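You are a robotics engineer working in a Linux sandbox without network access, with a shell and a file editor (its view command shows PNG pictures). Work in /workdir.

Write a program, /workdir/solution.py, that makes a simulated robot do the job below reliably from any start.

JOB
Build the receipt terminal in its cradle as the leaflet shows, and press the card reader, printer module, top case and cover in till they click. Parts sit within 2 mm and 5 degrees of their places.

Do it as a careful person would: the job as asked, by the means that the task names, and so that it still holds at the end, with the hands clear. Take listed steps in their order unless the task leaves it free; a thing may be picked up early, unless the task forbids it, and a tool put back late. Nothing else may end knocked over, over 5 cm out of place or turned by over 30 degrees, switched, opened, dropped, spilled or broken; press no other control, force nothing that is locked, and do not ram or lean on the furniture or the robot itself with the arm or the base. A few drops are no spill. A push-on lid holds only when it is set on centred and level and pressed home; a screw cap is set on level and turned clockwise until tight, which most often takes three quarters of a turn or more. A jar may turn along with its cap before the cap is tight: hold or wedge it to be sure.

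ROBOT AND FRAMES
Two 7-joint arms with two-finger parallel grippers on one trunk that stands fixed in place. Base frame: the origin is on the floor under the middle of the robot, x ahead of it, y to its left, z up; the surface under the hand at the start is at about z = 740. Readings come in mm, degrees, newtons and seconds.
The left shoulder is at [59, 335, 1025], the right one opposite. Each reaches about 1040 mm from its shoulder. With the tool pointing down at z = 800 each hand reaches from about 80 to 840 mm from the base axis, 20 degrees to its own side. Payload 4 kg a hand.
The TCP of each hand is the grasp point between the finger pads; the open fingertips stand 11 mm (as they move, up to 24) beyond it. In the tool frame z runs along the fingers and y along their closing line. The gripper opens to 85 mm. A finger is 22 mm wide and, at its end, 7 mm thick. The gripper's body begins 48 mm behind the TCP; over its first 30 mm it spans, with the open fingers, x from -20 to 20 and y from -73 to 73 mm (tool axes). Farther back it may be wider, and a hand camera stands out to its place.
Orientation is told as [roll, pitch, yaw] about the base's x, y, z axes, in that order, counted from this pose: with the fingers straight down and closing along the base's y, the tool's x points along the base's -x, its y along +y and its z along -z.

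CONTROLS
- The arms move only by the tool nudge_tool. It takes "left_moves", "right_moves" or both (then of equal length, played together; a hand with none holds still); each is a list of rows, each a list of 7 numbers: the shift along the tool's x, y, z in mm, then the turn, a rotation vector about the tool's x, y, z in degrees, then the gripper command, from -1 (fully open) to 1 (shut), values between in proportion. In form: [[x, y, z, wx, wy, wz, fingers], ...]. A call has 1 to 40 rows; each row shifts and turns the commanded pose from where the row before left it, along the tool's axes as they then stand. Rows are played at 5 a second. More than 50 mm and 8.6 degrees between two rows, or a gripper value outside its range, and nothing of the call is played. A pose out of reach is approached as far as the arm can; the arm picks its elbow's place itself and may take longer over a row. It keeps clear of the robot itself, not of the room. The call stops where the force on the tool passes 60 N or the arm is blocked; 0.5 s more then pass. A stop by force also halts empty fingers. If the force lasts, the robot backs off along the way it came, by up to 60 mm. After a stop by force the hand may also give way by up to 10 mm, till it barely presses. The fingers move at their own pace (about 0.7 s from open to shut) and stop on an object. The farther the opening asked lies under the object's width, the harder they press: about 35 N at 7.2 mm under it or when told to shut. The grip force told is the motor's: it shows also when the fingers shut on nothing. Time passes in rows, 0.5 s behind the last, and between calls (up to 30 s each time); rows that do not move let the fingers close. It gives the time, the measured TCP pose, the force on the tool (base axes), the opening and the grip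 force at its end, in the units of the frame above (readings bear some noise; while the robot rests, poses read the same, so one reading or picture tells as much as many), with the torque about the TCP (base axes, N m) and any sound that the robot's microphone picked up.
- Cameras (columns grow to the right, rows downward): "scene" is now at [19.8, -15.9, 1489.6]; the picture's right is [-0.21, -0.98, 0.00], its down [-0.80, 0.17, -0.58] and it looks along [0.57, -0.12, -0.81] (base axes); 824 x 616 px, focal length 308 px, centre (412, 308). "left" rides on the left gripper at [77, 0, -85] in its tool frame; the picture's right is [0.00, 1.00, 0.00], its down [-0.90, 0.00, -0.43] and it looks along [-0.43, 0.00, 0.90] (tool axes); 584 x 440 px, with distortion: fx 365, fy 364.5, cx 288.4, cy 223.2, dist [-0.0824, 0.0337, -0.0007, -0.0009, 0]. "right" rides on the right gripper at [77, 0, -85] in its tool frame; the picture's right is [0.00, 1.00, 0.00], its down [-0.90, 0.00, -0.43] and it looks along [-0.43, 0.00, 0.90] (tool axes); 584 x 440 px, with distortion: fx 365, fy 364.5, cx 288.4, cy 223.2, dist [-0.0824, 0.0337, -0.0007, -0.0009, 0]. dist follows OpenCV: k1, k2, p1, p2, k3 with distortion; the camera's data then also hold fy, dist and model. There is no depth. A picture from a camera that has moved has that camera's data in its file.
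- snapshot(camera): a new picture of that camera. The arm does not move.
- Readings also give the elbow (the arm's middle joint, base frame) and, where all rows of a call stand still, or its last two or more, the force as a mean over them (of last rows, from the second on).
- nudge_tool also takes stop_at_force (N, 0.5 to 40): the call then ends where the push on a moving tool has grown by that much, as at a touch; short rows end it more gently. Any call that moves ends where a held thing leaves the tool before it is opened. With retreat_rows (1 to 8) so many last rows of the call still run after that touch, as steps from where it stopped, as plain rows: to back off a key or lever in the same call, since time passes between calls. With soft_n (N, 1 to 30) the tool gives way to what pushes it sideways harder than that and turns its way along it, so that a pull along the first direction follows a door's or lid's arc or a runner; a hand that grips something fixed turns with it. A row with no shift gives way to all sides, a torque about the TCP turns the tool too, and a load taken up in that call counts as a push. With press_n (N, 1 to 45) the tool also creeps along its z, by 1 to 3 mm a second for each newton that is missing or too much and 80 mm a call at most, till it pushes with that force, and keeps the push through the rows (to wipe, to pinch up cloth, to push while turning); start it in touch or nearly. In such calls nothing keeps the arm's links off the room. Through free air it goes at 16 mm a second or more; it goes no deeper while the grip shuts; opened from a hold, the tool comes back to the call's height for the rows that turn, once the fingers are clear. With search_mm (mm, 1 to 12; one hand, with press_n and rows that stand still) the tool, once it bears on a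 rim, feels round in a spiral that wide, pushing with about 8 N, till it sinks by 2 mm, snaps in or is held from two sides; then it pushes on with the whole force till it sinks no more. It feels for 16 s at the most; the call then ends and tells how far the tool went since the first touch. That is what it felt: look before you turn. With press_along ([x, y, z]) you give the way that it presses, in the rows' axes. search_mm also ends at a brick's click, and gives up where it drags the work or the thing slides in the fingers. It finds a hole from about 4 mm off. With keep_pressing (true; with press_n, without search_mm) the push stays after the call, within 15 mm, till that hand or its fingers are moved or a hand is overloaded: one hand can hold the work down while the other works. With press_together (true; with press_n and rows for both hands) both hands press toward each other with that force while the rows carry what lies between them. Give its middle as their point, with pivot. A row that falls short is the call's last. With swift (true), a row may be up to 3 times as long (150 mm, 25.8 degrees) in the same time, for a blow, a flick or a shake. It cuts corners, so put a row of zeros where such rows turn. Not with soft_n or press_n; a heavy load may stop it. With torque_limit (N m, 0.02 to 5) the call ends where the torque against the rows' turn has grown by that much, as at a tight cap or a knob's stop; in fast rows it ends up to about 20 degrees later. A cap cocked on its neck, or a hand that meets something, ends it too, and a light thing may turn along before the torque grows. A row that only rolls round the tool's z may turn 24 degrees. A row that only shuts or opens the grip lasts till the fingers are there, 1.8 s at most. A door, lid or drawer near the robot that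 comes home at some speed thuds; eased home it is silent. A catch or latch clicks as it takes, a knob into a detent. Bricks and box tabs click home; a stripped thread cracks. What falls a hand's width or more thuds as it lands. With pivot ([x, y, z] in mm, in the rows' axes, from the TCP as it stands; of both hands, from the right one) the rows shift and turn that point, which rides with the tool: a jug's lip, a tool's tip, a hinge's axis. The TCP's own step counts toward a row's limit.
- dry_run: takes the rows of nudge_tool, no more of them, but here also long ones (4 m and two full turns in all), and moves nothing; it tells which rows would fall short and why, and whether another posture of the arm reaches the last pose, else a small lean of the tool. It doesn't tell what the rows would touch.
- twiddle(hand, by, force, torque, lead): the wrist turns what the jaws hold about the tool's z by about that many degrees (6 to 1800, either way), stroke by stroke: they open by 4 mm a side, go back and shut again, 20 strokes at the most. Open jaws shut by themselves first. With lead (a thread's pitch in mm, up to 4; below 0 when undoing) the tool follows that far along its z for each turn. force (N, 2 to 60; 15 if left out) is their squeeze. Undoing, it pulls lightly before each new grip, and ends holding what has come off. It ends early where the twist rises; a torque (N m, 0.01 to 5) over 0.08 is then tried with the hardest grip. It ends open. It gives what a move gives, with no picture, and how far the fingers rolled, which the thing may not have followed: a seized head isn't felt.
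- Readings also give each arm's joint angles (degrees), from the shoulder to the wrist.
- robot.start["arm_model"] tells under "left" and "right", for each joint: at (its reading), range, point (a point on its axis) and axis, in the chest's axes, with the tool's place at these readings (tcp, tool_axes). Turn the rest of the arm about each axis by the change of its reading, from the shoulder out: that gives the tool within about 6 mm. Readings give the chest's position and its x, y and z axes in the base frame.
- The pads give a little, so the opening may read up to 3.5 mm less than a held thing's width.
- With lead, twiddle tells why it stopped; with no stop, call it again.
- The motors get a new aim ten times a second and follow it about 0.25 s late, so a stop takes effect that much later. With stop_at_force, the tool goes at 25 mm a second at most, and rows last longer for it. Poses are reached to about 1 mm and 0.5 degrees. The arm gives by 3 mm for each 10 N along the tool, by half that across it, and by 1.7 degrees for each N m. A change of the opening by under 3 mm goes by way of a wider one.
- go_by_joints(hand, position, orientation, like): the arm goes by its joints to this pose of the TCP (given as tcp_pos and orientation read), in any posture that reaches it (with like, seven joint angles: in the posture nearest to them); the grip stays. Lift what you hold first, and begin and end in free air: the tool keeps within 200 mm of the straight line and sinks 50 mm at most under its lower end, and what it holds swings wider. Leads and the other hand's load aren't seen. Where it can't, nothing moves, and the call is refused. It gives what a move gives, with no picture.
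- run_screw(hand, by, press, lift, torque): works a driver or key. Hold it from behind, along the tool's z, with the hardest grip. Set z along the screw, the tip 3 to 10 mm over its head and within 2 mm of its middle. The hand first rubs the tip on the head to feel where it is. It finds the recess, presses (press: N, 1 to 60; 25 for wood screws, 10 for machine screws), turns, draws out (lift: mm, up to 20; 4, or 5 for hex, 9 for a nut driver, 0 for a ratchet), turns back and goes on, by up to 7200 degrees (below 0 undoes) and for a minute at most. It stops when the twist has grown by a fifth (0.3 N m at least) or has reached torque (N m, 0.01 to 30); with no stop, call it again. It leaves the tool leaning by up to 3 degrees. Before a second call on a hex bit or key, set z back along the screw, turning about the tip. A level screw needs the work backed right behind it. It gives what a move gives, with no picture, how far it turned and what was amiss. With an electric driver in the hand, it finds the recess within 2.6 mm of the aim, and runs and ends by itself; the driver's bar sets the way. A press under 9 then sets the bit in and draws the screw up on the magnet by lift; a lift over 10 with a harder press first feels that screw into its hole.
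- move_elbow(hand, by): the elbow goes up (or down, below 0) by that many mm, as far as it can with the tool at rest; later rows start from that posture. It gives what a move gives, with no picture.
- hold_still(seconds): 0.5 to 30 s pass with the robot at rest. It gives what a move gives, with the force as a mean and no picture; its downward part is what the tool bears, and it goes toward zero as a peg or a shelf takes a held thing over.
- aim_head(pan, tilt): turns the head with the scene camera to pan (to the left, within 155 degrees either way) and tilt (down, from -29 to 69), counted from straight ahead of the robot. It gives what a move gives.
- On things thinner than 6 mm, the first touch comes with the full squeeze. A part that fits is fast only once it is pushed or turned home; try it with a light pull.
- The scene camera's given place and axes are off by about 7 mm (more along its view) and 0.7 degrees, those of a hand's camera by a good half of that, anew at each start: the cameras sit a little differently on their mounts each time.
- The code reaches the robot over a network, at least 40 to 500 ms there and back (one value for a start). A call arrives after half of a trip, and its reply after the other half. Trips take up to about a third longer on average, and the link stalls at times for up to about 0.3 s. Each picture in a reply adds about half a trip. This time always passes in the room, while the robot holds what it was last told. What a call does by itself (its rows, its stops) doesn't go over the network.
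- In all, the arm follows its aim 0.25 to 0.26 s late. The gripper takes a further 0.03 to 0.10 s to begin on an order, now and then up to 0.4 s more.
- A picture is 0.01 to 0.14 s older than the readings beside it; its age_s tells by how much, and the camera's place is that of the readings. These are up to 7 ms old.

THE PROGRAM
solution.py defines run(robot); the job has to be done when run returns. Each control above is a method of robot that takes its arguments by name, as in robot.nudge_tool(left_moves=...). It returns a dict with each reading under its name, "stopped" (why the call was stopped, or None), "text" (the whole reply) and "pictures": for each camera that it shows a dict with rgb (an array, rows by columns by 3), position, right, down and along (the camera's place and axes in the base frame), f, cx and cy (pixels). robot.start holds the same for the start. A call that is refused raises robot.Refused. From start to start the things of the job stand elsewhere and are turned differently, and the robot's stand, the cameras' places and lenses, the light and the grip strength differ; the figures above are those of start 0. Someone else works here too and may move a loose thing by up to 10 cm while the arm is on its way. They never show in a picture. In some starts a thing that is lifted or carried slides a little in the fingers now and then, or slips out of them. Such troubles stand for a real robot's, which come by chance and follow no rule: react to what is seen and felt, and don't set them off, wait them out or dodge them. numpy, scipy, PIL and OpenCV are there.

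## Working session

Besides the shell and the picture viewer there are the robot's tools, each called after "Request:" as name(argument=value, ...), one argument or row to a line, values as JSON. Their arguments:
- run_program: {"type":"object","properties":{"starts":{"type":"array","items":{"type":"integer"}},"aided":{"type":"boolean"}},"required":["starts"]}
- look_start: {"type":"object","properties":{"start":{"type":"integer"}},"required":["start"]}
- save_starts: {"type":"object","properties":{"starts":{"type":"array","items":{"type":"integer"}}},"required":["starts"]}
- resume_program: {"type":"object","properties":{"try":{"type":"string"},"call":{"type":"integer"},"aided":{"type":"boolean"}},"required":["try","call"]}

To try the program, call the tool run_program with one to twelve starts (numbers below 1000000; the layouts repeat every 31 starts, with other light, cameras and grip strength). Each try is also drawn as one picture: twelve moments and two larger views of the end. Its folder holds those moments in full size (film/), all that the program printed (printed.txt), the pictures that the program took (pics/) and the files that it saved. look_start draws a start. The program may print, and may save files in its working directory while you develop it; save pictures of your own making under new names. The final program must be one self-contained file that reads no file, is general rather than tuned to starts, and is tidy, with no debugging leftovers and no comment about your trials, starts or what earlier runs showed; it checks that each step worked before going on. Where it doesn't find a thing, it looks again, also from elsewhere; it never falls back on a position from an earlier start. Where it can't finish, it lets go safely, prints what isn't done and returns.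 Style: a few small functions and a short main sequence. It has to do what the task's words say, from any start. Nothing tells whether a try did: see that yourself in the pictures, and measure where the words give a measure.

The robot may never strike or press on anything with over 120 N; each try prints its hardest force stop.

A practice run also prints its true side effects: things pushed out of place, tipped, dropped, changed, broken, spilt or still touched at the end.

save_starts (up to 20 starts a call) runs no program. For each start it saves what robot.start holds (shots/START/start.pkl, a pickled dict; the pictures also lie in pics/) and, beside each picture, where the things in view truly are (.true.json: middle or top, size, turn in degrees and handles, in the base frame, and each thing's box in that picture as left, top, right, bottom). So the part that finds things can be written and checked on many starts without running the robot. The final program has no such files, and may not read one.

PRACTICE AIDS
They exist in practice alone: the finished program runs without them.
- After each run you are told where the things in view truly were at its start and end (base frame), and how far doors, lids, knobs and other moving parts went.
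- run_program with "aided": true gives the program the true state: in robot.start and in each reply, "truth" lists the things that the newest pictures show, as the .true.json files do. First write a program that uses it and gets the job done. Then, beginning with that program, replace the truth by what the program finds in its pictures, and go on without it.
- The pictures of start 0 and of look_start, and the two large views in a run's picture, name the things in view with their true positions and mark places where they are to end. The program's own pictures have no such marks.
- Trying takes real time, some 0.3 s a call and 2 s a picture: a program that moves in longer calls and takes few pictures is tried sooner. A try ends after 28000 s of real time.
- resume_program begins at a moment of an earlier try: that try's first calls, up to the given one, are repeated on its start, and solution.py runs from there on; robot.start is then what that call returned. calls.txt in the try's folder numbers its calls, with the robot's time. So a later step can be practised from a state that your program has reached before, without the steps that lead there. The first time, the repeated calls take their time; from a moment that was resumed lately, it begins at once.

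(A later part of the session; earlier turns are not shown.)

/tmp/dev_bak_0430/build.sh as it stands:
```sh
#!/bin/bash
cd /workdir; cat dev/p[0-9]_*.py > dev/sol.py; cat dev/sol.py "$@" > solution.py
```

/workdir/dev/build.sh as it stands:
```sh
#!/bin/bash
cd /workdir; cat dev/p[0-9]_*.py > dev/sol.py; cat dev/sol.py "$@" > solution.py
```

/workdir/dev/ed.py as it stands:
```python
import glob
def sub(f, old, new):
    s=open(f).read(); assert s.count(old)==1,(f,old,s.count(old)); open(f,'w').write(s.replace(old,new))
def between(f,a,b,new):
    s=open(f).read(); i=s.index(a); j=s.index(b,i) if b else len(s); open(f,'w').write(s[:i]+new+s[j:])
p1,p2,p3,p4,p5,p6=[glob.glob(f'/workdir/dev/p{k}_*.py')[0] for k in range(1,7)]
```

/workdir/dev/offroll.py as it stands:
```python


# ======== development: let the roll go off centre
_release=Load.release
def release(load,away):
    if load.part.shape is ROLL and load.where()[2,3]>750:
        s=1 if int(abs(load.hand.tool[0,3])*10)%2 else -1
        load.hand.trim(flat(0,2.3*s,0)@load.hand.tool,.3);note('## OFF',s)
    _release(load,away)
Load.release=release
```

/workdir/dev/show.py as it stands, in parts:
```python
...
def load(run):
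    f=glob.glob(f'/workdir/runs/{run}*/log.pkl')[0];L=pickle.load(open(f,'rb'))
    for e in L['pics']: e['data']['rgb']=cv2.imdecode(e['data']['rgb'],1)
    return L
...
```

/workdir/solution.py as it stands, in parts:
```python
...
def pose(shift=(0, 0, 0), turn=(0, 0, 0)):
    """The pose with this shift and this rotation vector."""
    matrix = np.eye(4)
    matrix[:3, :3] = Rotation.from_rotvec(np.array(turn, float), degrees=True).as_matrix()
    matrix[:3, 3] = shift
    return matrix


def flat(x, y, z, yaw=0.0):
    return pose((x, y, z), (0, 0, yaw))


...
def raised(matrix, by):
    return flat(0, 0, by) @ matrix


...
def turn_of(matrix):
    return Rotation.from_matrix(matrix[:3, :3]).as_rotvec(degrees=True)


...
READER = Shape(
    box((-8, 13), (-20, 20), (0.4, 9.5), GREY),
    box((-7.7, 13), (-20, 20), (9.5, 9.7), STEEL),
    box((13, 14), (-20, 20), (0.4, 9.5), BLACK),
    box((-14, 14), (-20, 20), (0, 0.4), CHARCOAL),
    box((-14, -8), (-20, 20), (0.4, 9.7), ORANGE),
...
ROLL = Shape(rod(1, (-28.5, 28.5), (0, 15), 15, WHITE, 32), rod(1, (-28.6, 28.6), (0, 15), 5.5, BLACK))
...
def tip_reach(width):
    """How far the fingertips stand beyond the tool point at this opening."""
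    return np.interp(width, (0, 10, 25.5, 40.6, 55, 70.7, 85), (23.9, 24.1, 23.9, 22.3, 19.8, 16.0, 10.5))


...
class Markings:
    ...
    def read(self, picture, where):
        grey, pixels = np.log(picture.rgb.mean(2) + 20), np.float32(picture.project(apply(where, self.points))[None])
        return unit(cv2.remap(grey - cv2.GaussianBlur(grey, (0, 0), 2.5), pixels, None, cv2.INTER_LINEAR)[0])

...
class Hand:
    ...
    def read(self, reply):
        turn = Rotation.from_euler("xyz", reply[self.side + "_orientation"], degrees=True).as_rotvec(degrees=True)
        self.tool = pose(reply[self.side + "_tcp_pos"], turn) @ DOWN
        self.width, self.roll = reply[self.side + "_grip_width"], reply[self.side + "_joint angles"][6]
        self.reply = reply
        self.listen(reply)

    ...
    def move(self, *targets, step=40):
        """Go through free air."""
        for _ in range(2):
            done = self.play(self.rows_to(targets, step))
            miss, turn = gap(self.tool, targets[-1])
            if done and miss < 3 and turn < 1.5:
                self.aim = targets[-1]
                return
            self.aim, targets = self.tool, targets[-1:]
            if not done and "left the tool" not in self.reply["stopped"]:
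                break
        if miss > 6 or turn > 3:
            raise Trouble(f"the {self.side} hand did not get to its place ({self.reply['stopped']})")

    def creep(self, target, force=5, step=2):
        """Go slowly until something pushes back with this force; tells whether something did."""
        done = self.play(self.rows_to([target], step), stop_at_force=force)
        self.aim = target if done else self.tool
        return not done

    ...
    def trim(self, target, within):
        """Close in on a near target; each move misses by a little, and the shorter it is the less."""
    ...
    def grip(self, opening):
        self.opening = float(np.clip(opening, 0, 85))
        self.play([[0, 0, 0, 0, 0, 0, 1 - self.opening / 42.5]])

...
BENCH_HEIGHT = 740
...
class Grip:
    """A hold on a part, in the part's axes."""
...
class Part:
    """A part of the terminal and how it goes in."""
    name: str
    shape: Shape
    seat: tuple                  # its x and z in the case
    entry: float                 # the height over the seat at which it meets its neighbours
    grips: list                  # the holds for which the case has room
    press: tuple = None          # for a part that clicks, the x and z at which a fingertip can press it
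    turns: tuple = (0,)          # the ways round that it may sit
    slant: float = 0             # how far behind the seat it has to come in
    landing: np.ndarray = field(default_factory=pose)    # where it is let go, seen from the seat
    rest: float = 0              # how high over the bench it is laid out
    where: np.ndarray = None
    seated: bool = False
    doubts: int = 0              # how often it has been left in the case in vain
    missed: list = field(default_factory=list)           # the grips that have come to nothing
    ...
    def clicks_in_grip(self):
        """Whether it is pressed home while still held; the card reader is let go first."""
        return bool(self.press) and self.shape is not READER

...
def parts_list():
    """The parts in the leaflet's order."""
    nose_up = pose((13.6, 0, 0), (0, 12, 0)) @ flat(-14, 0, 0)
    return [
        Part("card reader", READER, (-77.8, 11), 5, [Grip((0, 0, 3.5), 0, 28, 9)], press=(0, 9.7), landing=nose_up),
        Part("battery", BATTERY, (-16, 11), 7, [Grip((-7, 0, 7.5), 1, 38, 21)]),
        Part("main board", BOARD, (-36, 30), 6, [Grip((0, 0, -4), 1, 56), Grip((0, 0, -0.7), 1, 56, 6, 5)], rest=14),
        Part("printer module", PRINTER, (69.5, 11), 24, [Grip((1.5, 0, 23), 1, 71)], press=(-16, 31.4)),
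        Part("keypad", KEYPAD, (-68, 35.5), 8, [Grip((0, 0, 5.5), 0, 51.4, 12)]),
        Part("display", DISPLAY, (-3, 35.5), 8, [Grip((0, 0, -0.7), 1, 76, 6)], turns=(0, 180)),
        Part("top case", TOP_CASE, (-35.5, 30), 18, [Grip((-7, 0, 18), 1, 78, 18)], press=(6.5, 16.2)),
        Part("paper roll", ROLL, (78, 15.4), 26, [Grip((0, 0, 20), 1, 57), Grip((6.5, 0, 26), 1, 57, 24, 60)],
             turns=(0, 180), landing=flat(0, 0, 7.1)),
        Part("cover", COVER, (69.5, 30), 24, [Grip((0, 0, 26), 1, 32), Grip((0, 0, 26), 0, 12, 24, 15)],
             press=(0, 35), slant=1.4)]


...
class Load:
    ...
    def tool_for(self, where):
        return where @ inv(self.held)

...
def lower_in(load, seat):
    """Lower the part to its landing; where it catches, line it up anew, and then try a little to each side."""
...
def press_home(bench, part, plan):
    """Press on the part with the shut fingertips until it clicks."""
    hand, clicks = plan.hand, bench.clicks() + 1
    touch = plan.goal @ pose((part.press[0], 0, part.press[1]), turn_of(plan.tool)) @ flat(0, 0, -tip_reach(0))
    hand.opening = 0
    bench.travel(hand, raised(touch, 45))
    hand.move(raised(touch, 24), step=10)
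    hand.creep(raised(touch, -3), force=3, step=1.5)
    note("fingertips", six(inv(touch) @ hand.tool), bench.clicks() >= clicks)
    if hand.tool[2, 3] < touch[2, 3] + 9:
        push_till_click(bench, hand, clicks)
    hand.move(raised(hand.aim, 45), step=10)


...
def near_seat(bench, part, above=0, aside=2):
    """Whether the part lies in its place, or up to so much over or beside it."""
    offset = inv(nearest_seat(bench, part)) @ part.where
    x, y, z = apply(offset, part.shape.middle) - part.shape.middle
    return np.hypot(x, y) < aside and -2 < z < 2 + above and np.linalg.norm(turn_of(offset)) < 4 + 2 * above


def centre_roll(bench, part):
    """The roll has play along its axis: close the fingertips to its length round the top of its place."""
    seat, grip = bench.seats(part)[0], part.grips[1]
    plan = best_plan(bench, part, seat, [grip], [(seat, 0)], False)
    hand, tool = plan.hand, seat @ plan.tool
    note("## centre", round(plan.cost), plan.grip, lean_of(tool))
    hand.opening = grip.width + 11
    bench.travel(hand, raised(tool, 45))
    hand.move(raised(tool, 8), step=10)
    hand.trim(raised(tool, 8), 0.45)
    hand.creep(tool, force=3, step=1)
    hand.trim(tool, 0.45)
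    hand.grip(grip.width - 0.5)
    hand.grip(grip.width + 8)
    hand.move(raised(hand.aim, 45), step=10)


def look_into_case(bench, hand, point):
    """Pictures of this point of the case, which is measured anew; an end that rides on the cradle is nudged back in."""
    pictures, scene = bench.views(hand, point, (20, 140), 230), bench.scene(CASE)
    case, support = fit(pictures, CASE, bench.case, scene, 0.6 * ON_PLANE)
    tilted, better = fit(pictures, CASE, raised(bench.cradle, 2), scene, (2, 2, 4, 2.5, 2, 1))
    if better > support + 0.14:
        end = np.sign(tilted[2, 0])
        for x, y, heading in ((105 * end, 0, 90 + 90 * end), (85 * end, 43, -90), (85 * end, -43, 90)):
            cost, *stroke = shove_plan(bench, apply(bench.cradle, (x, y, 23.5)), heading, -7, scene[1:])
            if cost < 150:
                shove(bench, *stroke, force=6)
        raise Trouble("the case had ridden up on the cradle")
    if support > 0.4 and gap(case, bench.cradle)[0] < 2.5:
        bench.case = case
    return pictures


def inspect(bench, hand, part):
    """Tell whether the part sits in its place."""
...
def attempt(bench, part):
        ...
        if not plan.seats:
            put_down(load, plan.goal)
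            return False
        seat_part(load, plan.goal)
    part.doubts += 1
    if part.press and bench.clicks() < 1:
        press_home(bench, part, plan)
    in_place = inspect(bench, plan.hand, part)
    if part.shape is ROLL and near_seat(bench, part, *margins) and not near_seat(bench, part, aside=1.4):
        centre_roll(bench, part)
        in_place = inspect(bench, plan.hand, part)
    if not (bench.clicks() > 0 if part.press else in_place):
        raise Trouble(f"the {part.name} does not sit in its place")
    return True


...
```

```bash
cd /workdir; cat > /tmp/e.py <<'EOF'
from ed import *
sub(p6,'''    if better > support + 0.14:''','''    if better > support + 0.14 and tilted[2, 3] > BENCH_HEIGHT + 3:''')
sub(p5,'''the x and z at which a fingertip can press it''','''the x, z and opening at which the fingertips can press it''')
sub(p5,'''        Part("card reader", READER, (-77.8, 11), 5, [Grip((0, 0, 3.5), 0, 28, 9)], press=(0, 9.7), landing=nose_up),''',
'''        Part("card reader", READER, (-77.8, 11), 5, [Grip((0, 0, 3.5), 0, 28, 9)], press=(0, 9.7, 0), landing=nose_up),''')
sub(p5,'press=(-16, 31.4)','press=(1.5, 30, 58)')
sub(p5,'press=(6.5, 16.2)','press=(6.5, 16.2, 0)')
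sub(p5,'press=(0, 35)','press=(0, 35, 0)')
sub(p6,'''    """Press on the part with the shut fingertips until it clicks."""
    hand, clicks = plan.hand, bench.clicks() + 1
    touch = plan.goal @ pose((part.press[0], 0, part.press[1]), turn_of(plan.tool)) @ flat(0, 0, -tip_reach(0))
    hand.opening = 0
''','''    """Press on the part with the fingertips until it clicks."""
    hand, clicks = plan.hand, bench.clicks() + 1
    x, z, hand.opening = part.press
    touch = plan.goal @ pose((x, 0, z), turn_of(plan.tool)) @ flat(0, 0, -tip_reach(hand.opening))
''')
sub(p6,'''    hand.move(raised(touch, 24), step=10)
    hand.creep(raised(touch, -3)''','''    hand.move(raised(touch, 24), step=10)
    hand.trim(raised(touch, 24), 0.9)
    hand.creep(raised(touch, -3)''')
sub(p6,'''    hand.trim(tool, 0.45)
    hand.grip(grip.width - 0.5)
    hand.grip(grip.width + 8)''','''    hand.grip(grip.width - 0.5)
    hand.trim(tool, 0.45)
    hand.grip(grip.width + 8)''')
sub(p6,'''    if part.shape is ROLL and near_seat(bench, part, *margins) and not near_seat(bench, part, aside=1.4):
        centre_roll(bench, part)
        in_place = inspect(bench, plan.hand, part)
''','''    for _ in range(2):
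        if part.shape is ROLL and near_seat(bench, part, *margins) and not near_seat(bench, part, aside=1.4):
            centre_roll(bench, part)
            in_place = inspect(bench, plan.hand, part)
''')
EOF
PYTHONPATH=dev python /tmp/e.py; cat > dev/nopush.py <<'EOF'


# ======== development: let the parts that click go before they are pressed
def seat_part(load, seat):
    if load.part.clicks_in_grip():
        _aim=load.part.landing; load.part.landing=flat(0,0,2)
        lower_in(load, seat); load.part.landing=_aim
    else: lower_in(load, seat)
    if load.part.shape is ROLL:
        load.hand.trim(load.tool_for(raised(seat @ load.part.landing, 2)), 0.45)
    load.release((0, 0, 1))
EOF
bash dev/build.sh dev/spy.py dev/offroll.py dev/nopush.py; python -c "import ast;ast.parse(open('solution.py').read())"
```

```text
(no output)
```

Request:
run_program(
  starts=[93,94,95,96,97,98],
)

```text
start 93: the program ran to its end; ended at 897 s after 457 calls; force stops 0; side effects: none; picture: runs/033_start93/film.png
truly, at the start (base frame, mm): green battery middle [438.0, 71.0, 749.0], turned 37.0 degrees; main board middle [570.0, 7.0, 757.0], turned -119.0 degrees; keypad middle [566.0, -259.0, 746.0], turned 152.0 degrees; display middle [375.0, -122.0, 745.0], turned 62.0 degrees; small paper roll middle [643.0, 256.0, 755.0], turned -47.0 degrees; card reader middle [497.0, 155.0, 745.0], turned 96.0 degrees; terminal printer module middle [714.0, 22.0, 756.0], turned -99.0 degrees; top case middle [539.0, -406.0, 756.0], turned -30.0 degrees; printer cover middle [701.0, -300.0, 757.0], turned -114.0 degrees; bottom case middle [595.0, -140.0, 765.0], turned -90.0 degrees; board rest middle [570.0, 7.0, 747.0], turned -31.0 degrees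; roll rest middle [700.0, 130.0, 744.0], turned 0.0 degrees
truly, at the end (base frame, mm): keypad middle [527.0, -139.0, 782.0], turned -90.0 degrees; display middle [592.0, -140.0, 781.0], turned 90.0 degrees; small paper roll middle [673.0, -140.0, 770.0], turned -90.0 degrees; terminal printer module middle [665.0, -139.0, 767.0], turned -90.0 degrees; top case middle [560.0, -139.0, 786.0], turned -90.0 degrees; printer cover middle [665.0, -139.0, 788.0], turned -90.0 degrees; module nest middle [555.0, -675.0, 750.0], turned -86.0 degrees; bottom case middle [595.0, -139.0, 765.0], turned -90.0 degrees; bare printer module middle [678.0, -720.0, 756.0], turned 82.0 degrees
Starting again: the fingers met something at the battery.
The terminal is built.

start 94: the program ran to its end; ended at 897 s after 465 calls; force stops 0; side effects: none; picture: runs/033_start94/film.png
truly, at the start (base frame, mm): green battery middle [456.0, -43.0, 749.0], turned 139.0 degrees; main board middle [495.0, 106.0, 757.0], turned -112.0 degrees; keypad middle [463.0, -245.0, 746.0], turned 124.0 degrees; display middle [624.0, -226.0, 745.0], turned 108.0 degrees; small paper roll middle [638.0, 1.0, 755.0], turned 170.0 degrees; card reader middle [779.0, 21.0, 745.0], turned -33.0 degrees; terminal printer module middle [633.0, 261.0, 756.0], turned 28.0 degrees; top case middle [640.0, -374.0, 756.0], turned 106.0 degrees; printer cover middle [738.0, -212.0, 757.0], turned -85.0 degrees; board rest middle [495.0, 106.0, 747.0], turned -24.0 degrees; roll rest middle [750.0, 180.0, 744.0], turned 0.0 degrees; bottom case middle [645.0, -90.0, 765.0], turned -90.0 degrees
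truly, at the end (base frame, mm): keypad middle [577.0, -89.0, 782.0], turned -90.0 degrees; display middle [642.0, -90.0, 781.0], turned 90.0 degrees; small paper roll middle [723.0, -89.0, 770.0], turned 90.0 degrees; terminal printer module middle [714.0, -89.0, 767.0], turned -90.0 degrees; top case middle [609.0, -89.0, 786.0], turned -90.0 degrees; printer cover middle [715.0, -89.0, 788.0], turned -90.0 degrees; module nest middle [605.0, -625.0, 750.0], turned -86.0 degrees; board rest middle [495.0, 106.0, 747.0], turned -24.0 degrees
Starting again: the display is not in the fingers.
The terminal is built.

start 95: the program ran to its end; ended at 1057 s after 494 calls; force stops 0; side effects: none; picture: runs/033_start95/film.png
truly, at the start (base frame, mm): green battery middle [387.0, 108.0, 749.0], turned -121.0 degrees; main board middle [567.0, 237.0, 757.0], turned -81.0 degrees; keypad middle [727.0, -230.0, 746.0], turned -4.0 degrees; display middle [557.0, -64.0, 745.0], turned -17.0 degrees; small paper roll middle [683.0, 265.0, 755.0], turned -117.0 degrees; card reader middle [641.0, 159.0, 745.0], turned -84.0 degrees; terminal printer module middle [771.0, 219.0, 756.0], turned 138.0 degrees; top case middle [449.0, -220.0, 756.0], turned 139.0 degrees; printer cover middle [677.0, -81.0, 757.0], turned -99.0 degrees; bottom case middle [645.0, 60.0, 765.0], turned -90.0 degrees; module nest middle [605.0, -475.0, 750.0], turned -86.0 degrees
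truly, at the end (base frame, mm): keypad middle [577.0, 60.0, 782.0], turned -90.0 degrees; display middle [642.0, 60.0, 781.0], turned -90.0 degrees; top case middle [609.0, 60.0, 786.0], turned -90.0 degrees; printer cover middle [715.0, 61.0, 788.0], turned -90.0 degrees; module nest middle [605.0, -475.0, 750.0], turned -86.0 degrees; board rest middle [567.0, 237.0, 747.0], turned 7.0 degrees; bare printer module middle [728.0, -520.0, 756.0], turned 82.0 degrees; roll rest middle [750.0, 330.0, 744.0], turned 0.0 degrees
Starting again: the card reader is not in the fingers.
The terminal is built.

start 96: the program ran to its end; ended at 724 s after 397 calls; force stops 0; side effects: none; picture: runs/033_start96/film.png
truly, at the start (base frame, mm): green battery middle [420.0, 70.0, 749.0], turned 24.0 degrees; main board middle [550.0, 89.0, 757.0], turned -84.0 degrees; keypad middle [379.0, -150.0, 746.0], turned 19.0 degrees; display middle [557.0, -235.0, 745.0], turned -75.0 degrees; small paper roll middle [716.0, 67.0, 755.0], turned 41.0 degrees; card reader middle [751.0, -184.0, 745.0], turned -22.0 degrees; terminal printer module middle [414.0, -47.0, 756.0], turned -126.0 degrees; top case middle [457.0, -357.0, 756.0], turned -103.0 degrees; printer cover middle [654.0, -322.0, 757.0], turned -101.0 degrees; roll rest middle [700.0, 180.0, 744.0], turned 0.0 degrees; bottom case middle [595.0, -90.0, 765.0], turned -90.0 degrees; module nest middle [555.0, -625.0, 750.0], turned -86.0 degrees; pink display cloth middle [845.0, -410.0, 759.0]; bare printer module middle [678.0, -670.0, 756.0], turned 82.0 degrees; yellow display cloth middle [816.0, 365.0, 754.0]; terminal leaflet middle [896.0, -79.0, 873.0], turned -89.0 degrees
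truly, at the end (base frame, mm): keypad middle [527.0, -90.0, 782.0], turned -91.0 degrees; display middle [592.0, -90.0, 781.0], turned -90.0 degrees; small paper roll middle [673.0, -90.0, 770.0], turned 90.0 degrees; terminal printer module middle [664.0, -90.0, 767.0], turned -90.0 degrees; top case middle [559.0, -90.0, 786.0], turned -90.0 degrees; printer cover middle [664.0, -90.0, 788.0], turned -90.0 degrees; module nest middle [555.0, -625.0, 750.0], turned -86.0 degrees; bare printer module middle [678.0, -670.0, 756.0], turned 82.0 degrees; board rest middle [550.0, 89.0, 747.0], turned 4.0 degrees; bottom case middle [595.0, -90.0, 765.0], turned -90.0 degrees
The terminal is built.

start 97: the program ran to its end; ended at 1001 s after 448 calls; force stops 0; side effects: none; picture: runs/033_start97/film.png
truly, at the start (base frame, mm): green battery middle [566.0, 149.0, 749.0], turned 110.0 degrees; main board middle [616.0, 233.0, 757.0], turned -87.0 degrees; keypad middle [650.0, -148.0, 746.0], turned -97.0 degrees; display middle [476.0, 31.0, 745.0], turned -178.0 degrees; small paper roll middle [743.0, 359.0, 755.0], turned 56.0 degrees; card reader middle [511.0, 259.0, 745.0], turned 37.0 degrees; terminal printer module middle [774.0, 133.0, 756.0], turned -166.0 degrees; top case middle [449.0, -126.0, 756.0], turned 98.0 degrees; printer cover middle [760.0, -132.0, 757.0], turned 61.0 degrees; bottom case middle [645.0, 10.0, 765.0], turned -90.0 degrees; roll rest middle [750.0, 280.0, 744.0], turned 0.0 degrees; module nest middle [605.0, -525.0, 750.0], turned -86.0 degrees; yellow display cloth middle [866.0, 465.0, 754.0]
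truly, at the end (base frame, mm): keypad middle [578.0, 11.0, 782.0], turned -90.0 degrees; display middle [642.0, 10.0, 781.0], turned -90.0 degrees; top case middle [610.0, 10.0, 786.0], turned -90.0 degrees; printer cover middle [715.0, 11.0, 788.0], turned -90.0 degrees; module nest middle [605.0, -525.0, 750.0], turned -86.0 degrees; board rest middle [616.0, 233.0, 747.0], turned 1.0 degrees; bare printer module middle [728.0, -570.0, 756.0], turned 82.0 degrees; roll rest middle [750.0, 280.0, 744.0], turned 0.0 degrees
The terminal is built.

start 98: the program ran to its end; ended at 814 s after 456 calls; force stops 0; side effects: none; picture: runs/033_start98/film.png
truly, at the start (base frame, mm): green battery middle [369.0, -71.0, 749.0], turned 161.0 degrees; main board middle [537.0, 56.0, 757.0], turned -123.0 degrees; keypad middle [584.0, -214.0, 746.0], turned 85.0 degrees; display middle [417.0, -284.0, 745.0], turned -168.0 degrees; small paper roll middle [861.0, 178.0, 755.0], turned -141.0 degrees; card reader middle [698.0, 78.0, 745.0], turned 63.0 degrees; terminal printer module middle [707.0, -196.0, 756.0], turned 117.0 degrees; top case middle [549.0, -468.0, 756.0], turned -104.0 degrees; printer cover middle [699.0, -338.0, 757.0], turned 61.0 degrees; board rest middle [537.0, 56.0, 747.0], turned -35.0 degrees; bottom case middle [595.0, -90.0, 765.0], turned -90.0 degrees; roll rest middle [700.0, 180.0, 744.0], turned 0.0 degrees
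truly, at the end (base frame, mm): keypad middle [527.0, -89.0, 782.0], turned -90.0 degrees; display middle [591.0, -90.0, 781.0], turned -90.0 degrees; small paper roll middle [673.0, -90.0, 770.0], turned -90.0 degrees; top case middle [559.0, -90.0, 786.0], turned -90.0 degrees; printer cover middle [664.0, -90.0, 788.0], turned -90.0 degrees; module nest middle [555.0, -625.0, 750.0], turned -86.0 degrees; bare printer module middle [678.0, -670.0, 756.0], turned 82.0 degrees; bottom case middle [595.0, -90.0, 765.0], turned -90.0 degrees
The terminal is built.
```

```bash
cd /workdir; bash dev/sum.sh 033 | cut -c1-260
```

```text
== 033_start93

card r9  L(-0.1,-0.5,-0.1) F(0.1)! I(-0.2,-0.1,0.1 t0.3 s0.9 c-0.2,-0.2)
batte r0 
  ## Starting again: the fingers met something at the battery. #0p30 ASKEW(473.3,111.3,740.0,0.4,0.8,131.9 m0.82) lv0.82
batte r10  SLID(0.3,0.4,-0.5,1.3,0.2,0.1 s0.95) L(0.0,0.1,0.2) I(-0.5,0.3,0.1 t0.5 s0.93 c-0.5,-0.5)
main r0  L(1.3,0.6,-0.5) I(0.4,0.3,-0.1 t0.7 s0.8 c-0.1,-0.5)
print r12  L(-0.3,-0.0,1.7) F(-4.9)! I(0.8,-0.1,0.9 t1.2 s0.73 c-0.6,-0.5)
keypa r0  L(0.3,0.7,0.3) I(0.1,0.2,-0.0 t1.6 s0.91 c-0.5,0.3)
displ r0  L(-0.0,-0.6,0.5) I(-0.3,-0.6,0.4 t0.4 s0.92 c-0.5,0.1)
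top r0  L(-0.2,0.2,0.6) F(-1.0) P! I(-0.5,0.2,0.2 t0.2 s0.9 c0.2,-0.3)
paper l23  L(0.7,-0.1,1.5)
  ## OFF 1 I(-0.2,2.0,0.9 t0.3 s0.94 c-0.1,0.3)
  ## centre 166 Grip(tips=(6.5, 0, 26), axis=1, width=57, lean=24, cost=60, up=(0, 0, 1)) [-0.17147622 -23.99938735 0. ] I(-0.0,-1.0,1.1 t0.7 s0.94 c-0.0,0.9)
cover r0  L(1.3,0.2,1.5) F(-0.5)! I(0.2,-0.1,-0.0 t0.3 s0.93 c0.3,0.9)
  ## The terminal is built.
== 033_start94

card l25 STAGE [-0. 0. -1.] 0 [-12. -19. 0.] [-23. -0. 0.] [394.62 29.99 740. 0. 0. 0. ] SLID(0.2,0.4,-1.0,2.1,-1.2,0.1 s1.0)
card r0  L(0.5,-0.0,0.5) F(0.2)! I(-0.1,-0.1,0.7 t1.0 s0.91 c-0.7,-0.6)
batte r0  SLID(0.7,-0.2,-1.0,-0.8,-0.1,-0.4 s0.87) L(0.3,0.3,0.1) I(-0.7,0.4,0.7 t0.9 s0.87 c-0.5,-0.3)
main r0  L(0.2,0.6,0.0) I(-0.6,0.4,0.2 t0.3 s0.76 c-0.2,-0.1)
print l18  L(-0.7,-0.5,1.5) F(-6.2)! I(0.8,-0.4,0.6 t0.8 s0.71 c-0.6,0.1)
keypa r0  L(-0.2,0.2,0.6) I(-0.2,0.3,0.5 t1.5 s0.86 c-0.5,0.4)
displ r0 
  ## Starting again: the display is not in the fingers. #0p64 ASKEW(591.3,-272.4,740.1,0.8,0.1,-166.0 m0.87) lv0.86
displ r10  I(-0.2,0.2,0.2 t1.3 s0.89 c-0.5,0.3) L(0.5,-0.1,0.2) I(0.5,-0.5,0.5 t0.2 s0.86 c-0.2,0.3)
  close top case [639.75 -374.27 740. -0. -0. -164.46] 0.64
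top r0  L(0.6,0.0,1.3) F(-0.9) P! I(-0.6,0.2,0.5 t0.2 s0.86 c0.8,0.1)
paper r6  L(-0.8,-0.1,-0.0)
  ## OFF -1 I(0.3,1.5,0.6 t0.3 s0.87 c0.4,0.1)
  ## centre 147 Grip(tips=(6.5, 0, 26), axis=1, width=57, lean=24, cost=60, up=(0, 0, 1)) [0.07534185 -23.99988168 0. ] I(0.2,-0.1,0.6 t0.1 s0.79 c0.3,0.0)
cover r5  L(1.4,1.8,2.2) F(-0.5)! I(0.5,0.2,0.4 t0.8 s0.93 c-0.1,-0.5)
  ## The terminal is built.
== 033_start95

card l0 
  ## Starting again: the card reader is not in the fingers. #0p24 ASKEW(726.1,170.4,740.7,0.4,-0.9,7.9 m0.92) lv0.9
card l12  L(0.5,-0.1,-0.2) F(0.2)! I(-0.1,-0.1,0.8 t0.5 s0.92 c-0.6,-0.3)
batte l0  L(1.1,-0.7,0.2) I(0.4,-0.5,0.2 t0.8 s0.85 c0.3,-0.3)
main l0  L(-0.2,0.0,2.1) L(-0.4,-0.3,-0.6) I(0.1,-0.2,0.0 t0.7 s0.73 c0.5,0.0)
print l27 STAGE [-0. -0.5 13. ] 0 [-5. -6. 0.] [8. -0. 0.] [415.04 0.91 740. 0. 0. 0. ]
print l6  L(-0.2,-0.2,-0.1) F(-3.9)! I(-0.1,0.2,0.5 t0.4 s0.6 c0.3,-0.0)
keypa r0  L(0.4,-0.5,0.7) I(0.5,-0.3,-0.0 t1.2 s0.79 c0.2,-0.2)
displ l0  L(0.7,-0.3,0.5) I(0.3,-0.1,1.0 t0.3 s0.93 c0.3,-0.1)
  close top case [449.36 -219.48 740. -0. -0. -131.41] 0.58 #1p78 ASKEW(449.3,-219.4,740.3,-0.1,-0.0,-131.4 m0.61) lv0.62
top r0  L(0.1,-0.5,0.5) F(-0.7) P! I(0.4,0.4,0.7 t0.1 s0.76 c0.8,-0.4)
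paper l7  L(-1.3,-0.2,1.3)
  ## OFF -1 I(0.3,2.3,0.3 t0.4 s1.0 c1.0,0.3)
  ## centre 144 Grip(tips=(6.5, 0, 26), axis=1, width=57, lean=24, cost=60, up=(0, 0, 1)) [-0.06866317 -23.99990172 0. ] I(0.2,0.7,0.9 t0.3 s0.93 c0.3,0.5)
cover l12  L(-0.3,-0.2,0.8) F(-1.6)! I(-0.3,-0.3,0.8 t0.4 s0.95 c0.2,0.7)
  ## The terminal is built.
== 033_start96

card r9  L(0.6,0.1,0.0) F(0.0)! I(-0.2,-0.2,0.2 t0.5 s0.91 c-0.6,0.1)
batte l0  L(0.4,-0.5,-0.1) I(-0.4,-0.6,0.4 t0.5 s0.88 c-0.5,-0.1)
main l0  L(0.2,-0.4,-0.5) I(-0.6,-0.5,0.1 t0.5 s0.75 c-0.7,-0.1)
print r0  L(0.2,-0.2,1.1) F(-2.4)! I(0.8,-0.2,0.5 t1.2 s0.63 c-0.6,-0.1)
keypa r0  L(0.4,-0.1,0.5) I(-0.2,-0.5,-0.0 t1.4 s0.84 c-0.3,-0.1)
displ r0  L(0.4,0.3,0.5) I(0.5,0.1,0.2 t0.1 s0.86 c0.1,-0.1)
top r0  L(0.1,0.4,0.6) F(-0.8) P! I(-0.6,0.2,0.3 t0.1 s0.85 c1.0,-0.1)
paper l12  L(-0.1,-0.2,1.0)
  ## OFF -1 I(-0.2,-2.1,0.2 t0.5 s0.99 c0.9,0.3)
  ## centre 149 Grip(tips=(6.5, 0, 26), axis=1, width=57, lean=24, cost=60, up=(0, 0, 1)) [-0.05102184 -23.99994571 0. ] I(-0.2,0.3,0.1 t0.4 s0.92 c0.9,0.1)
cover r0  L(-0.9,0.1,0.3) F(-0.2)! I(-0.2,-0.2,0.1 t0.3 s0.92 c0.1,-0.4)
  ## The terminal is built.
== 033_start97

card l0  L(0.6,-0.2,-0.4) F(0.2)! I(-0.1,0.1,0.5 t1.3 s0.92 c-0.5,0.4)
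batte l0  L(-0.1,-0.3,0.1) I(-0.4,-0.5,0.4 t1.2 s0.87 c-0.7,0.5)
main l0  L(0.7,0.0,-0.6) I(0.4,0.3,0.2 t0.6 s0.72 c0.5,-0.1)
print l20  L(0.6,0.3,2.3) F(-5.9)! I(0.6,0.1,0.6 t0.8 s0.67 c0.6,-0.4)
keypa r0  L(0.1,0.1,0.5) I(0.2,0.3,0.5 t1.3 s0.88 c0.5,0.0)
displ l19 STAGE [0. 0. -0.] 0 [0. -0. 0.] [0. -0. 0.] [414.76 10.55 740. 0. 0. 0. ]
displ l0  L(0.5,-0.4,0.5) I(0.4,0.2,0.2 t0.2 s0.88 c0.5,-0.4)
top r0  L(0.4,0.2,-0.4) F(-0.8) P! I(-0.1,0.1,0.3 t0.3 s0.85 c0.9,-0.5)
paper l10  L(0.3,0.3,-0.1)
  ## OFF -1 I(-0.0,-2.2,0.8 t0.3 s1.0 c0.3,-0.2)
  ## centre 145 Grip(tips=(6.5, 0, 26), axis=1, width=57, lean=24, cost=60, up=(0, 0, 1)) [-0.11225465 -19.99968491 0. ] I(-0.1,-0.8,0.1 t0.3 s0.92 c0.6,0.5)
cover r31 STAGE [0. 0. 6.5] 0 [13. -7. 0.] [-15. -0. 0.] [414.74 -9.45 740. 0. 0. 0. ]
cover l9  L(-0.0,-0.5,0.0) F(-1.3)! I(0.3,0.1,-0.1 t0.2 s0.95 c0.2,0.5)
  ## The terminal is built.
== 033_start98

card l3  L(0.2,-0.2,0.1) F(0.3)! I(-0.2,0.1,0.6 t1.3 s0.89 c-0.6,0.1)
batte l0  L(0.9,-0.3,-0.1) I(-0.3,-0.3,0.2 t0.4 s0.8 c-0.8,-0.3)
main l0  SLID(1.1,0.2,0.9,0.2,-0.3,0.1 s0.63) L(-0.1,0.1,-0.7) I(0.1,-0.0,-0.2 t0.5 s0.7 c-0.1,-0.4)
print r0  L(-0.1,0.0,-0.6) F(-2.5)! I(0.9,-0.3,0.6 t1.4 s0.7 c-0.0,-0.4)
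keypa r0  L(0.2,0.6,0.5) I(-0.1,0.2,0.1 t1.4 s0.89 c-0.1,-0.0)
displ r0  L(-0.1,0.3,0.6) I(-0.2,0.3,0.6 t0.3 s0.87 c-0.0,0.1)
top r0  L(-0.2,0.1,0.6) F(-0.9) P! I(-0.1,0.0,0.5 t0.1 s0.85 c0.0,-0.1)
paper l38 STAGE [0. 0. 9.] 1 [-23. -19. 0.] [15. -26. 0.] [404.88 10.48 740. -0. -0. -150. ] SLID(2.2,-1.2,0.7,-0.3,0.0,-0.1 s1.0)
paper r0  L(-0.2,-0.7,-0.2)
  ## OFF 1 I(-0.0,2.1,0.4 t0.3 s1.0 c0.2,0.0)
  ## centre 160 Grip(tips=(6.5, 0, 26), axis=1, width=57, lean=24, cost=60, up=(0, 0, 1)) [0.1725763 -23.99937946 0. ] I(-0.0,1.3,0.4 t0.3 s0.98 c0.4,-0.6)
  ## centre 158 Grip(tips=(6.5, 0, 26), axis=1, width=57, lean=24, cost=60, up=(0, 0, 1)) [0.04480671 -23.99995812 0. ] I(-0.0,0.3,0.6 t0.2 s0.96 c0.4,-0.6)
cover r0  L(-1.0,0.3,0.2) F(-0.5)! I(0.0,-0.3,-0.1 t0.3 s0.92 c0.0,-0.5)
  ## The terminal is built.
```

```bash
cd /workdir; sed -i 's/press=(1.5, 30, 58)/press=(1.5, 32, 58)/' dev/p5_work.py; bash dev/build.sh dev/spy.py; cp -r dev /tmp/dev_bak_0740
```

```text
(no output)
```

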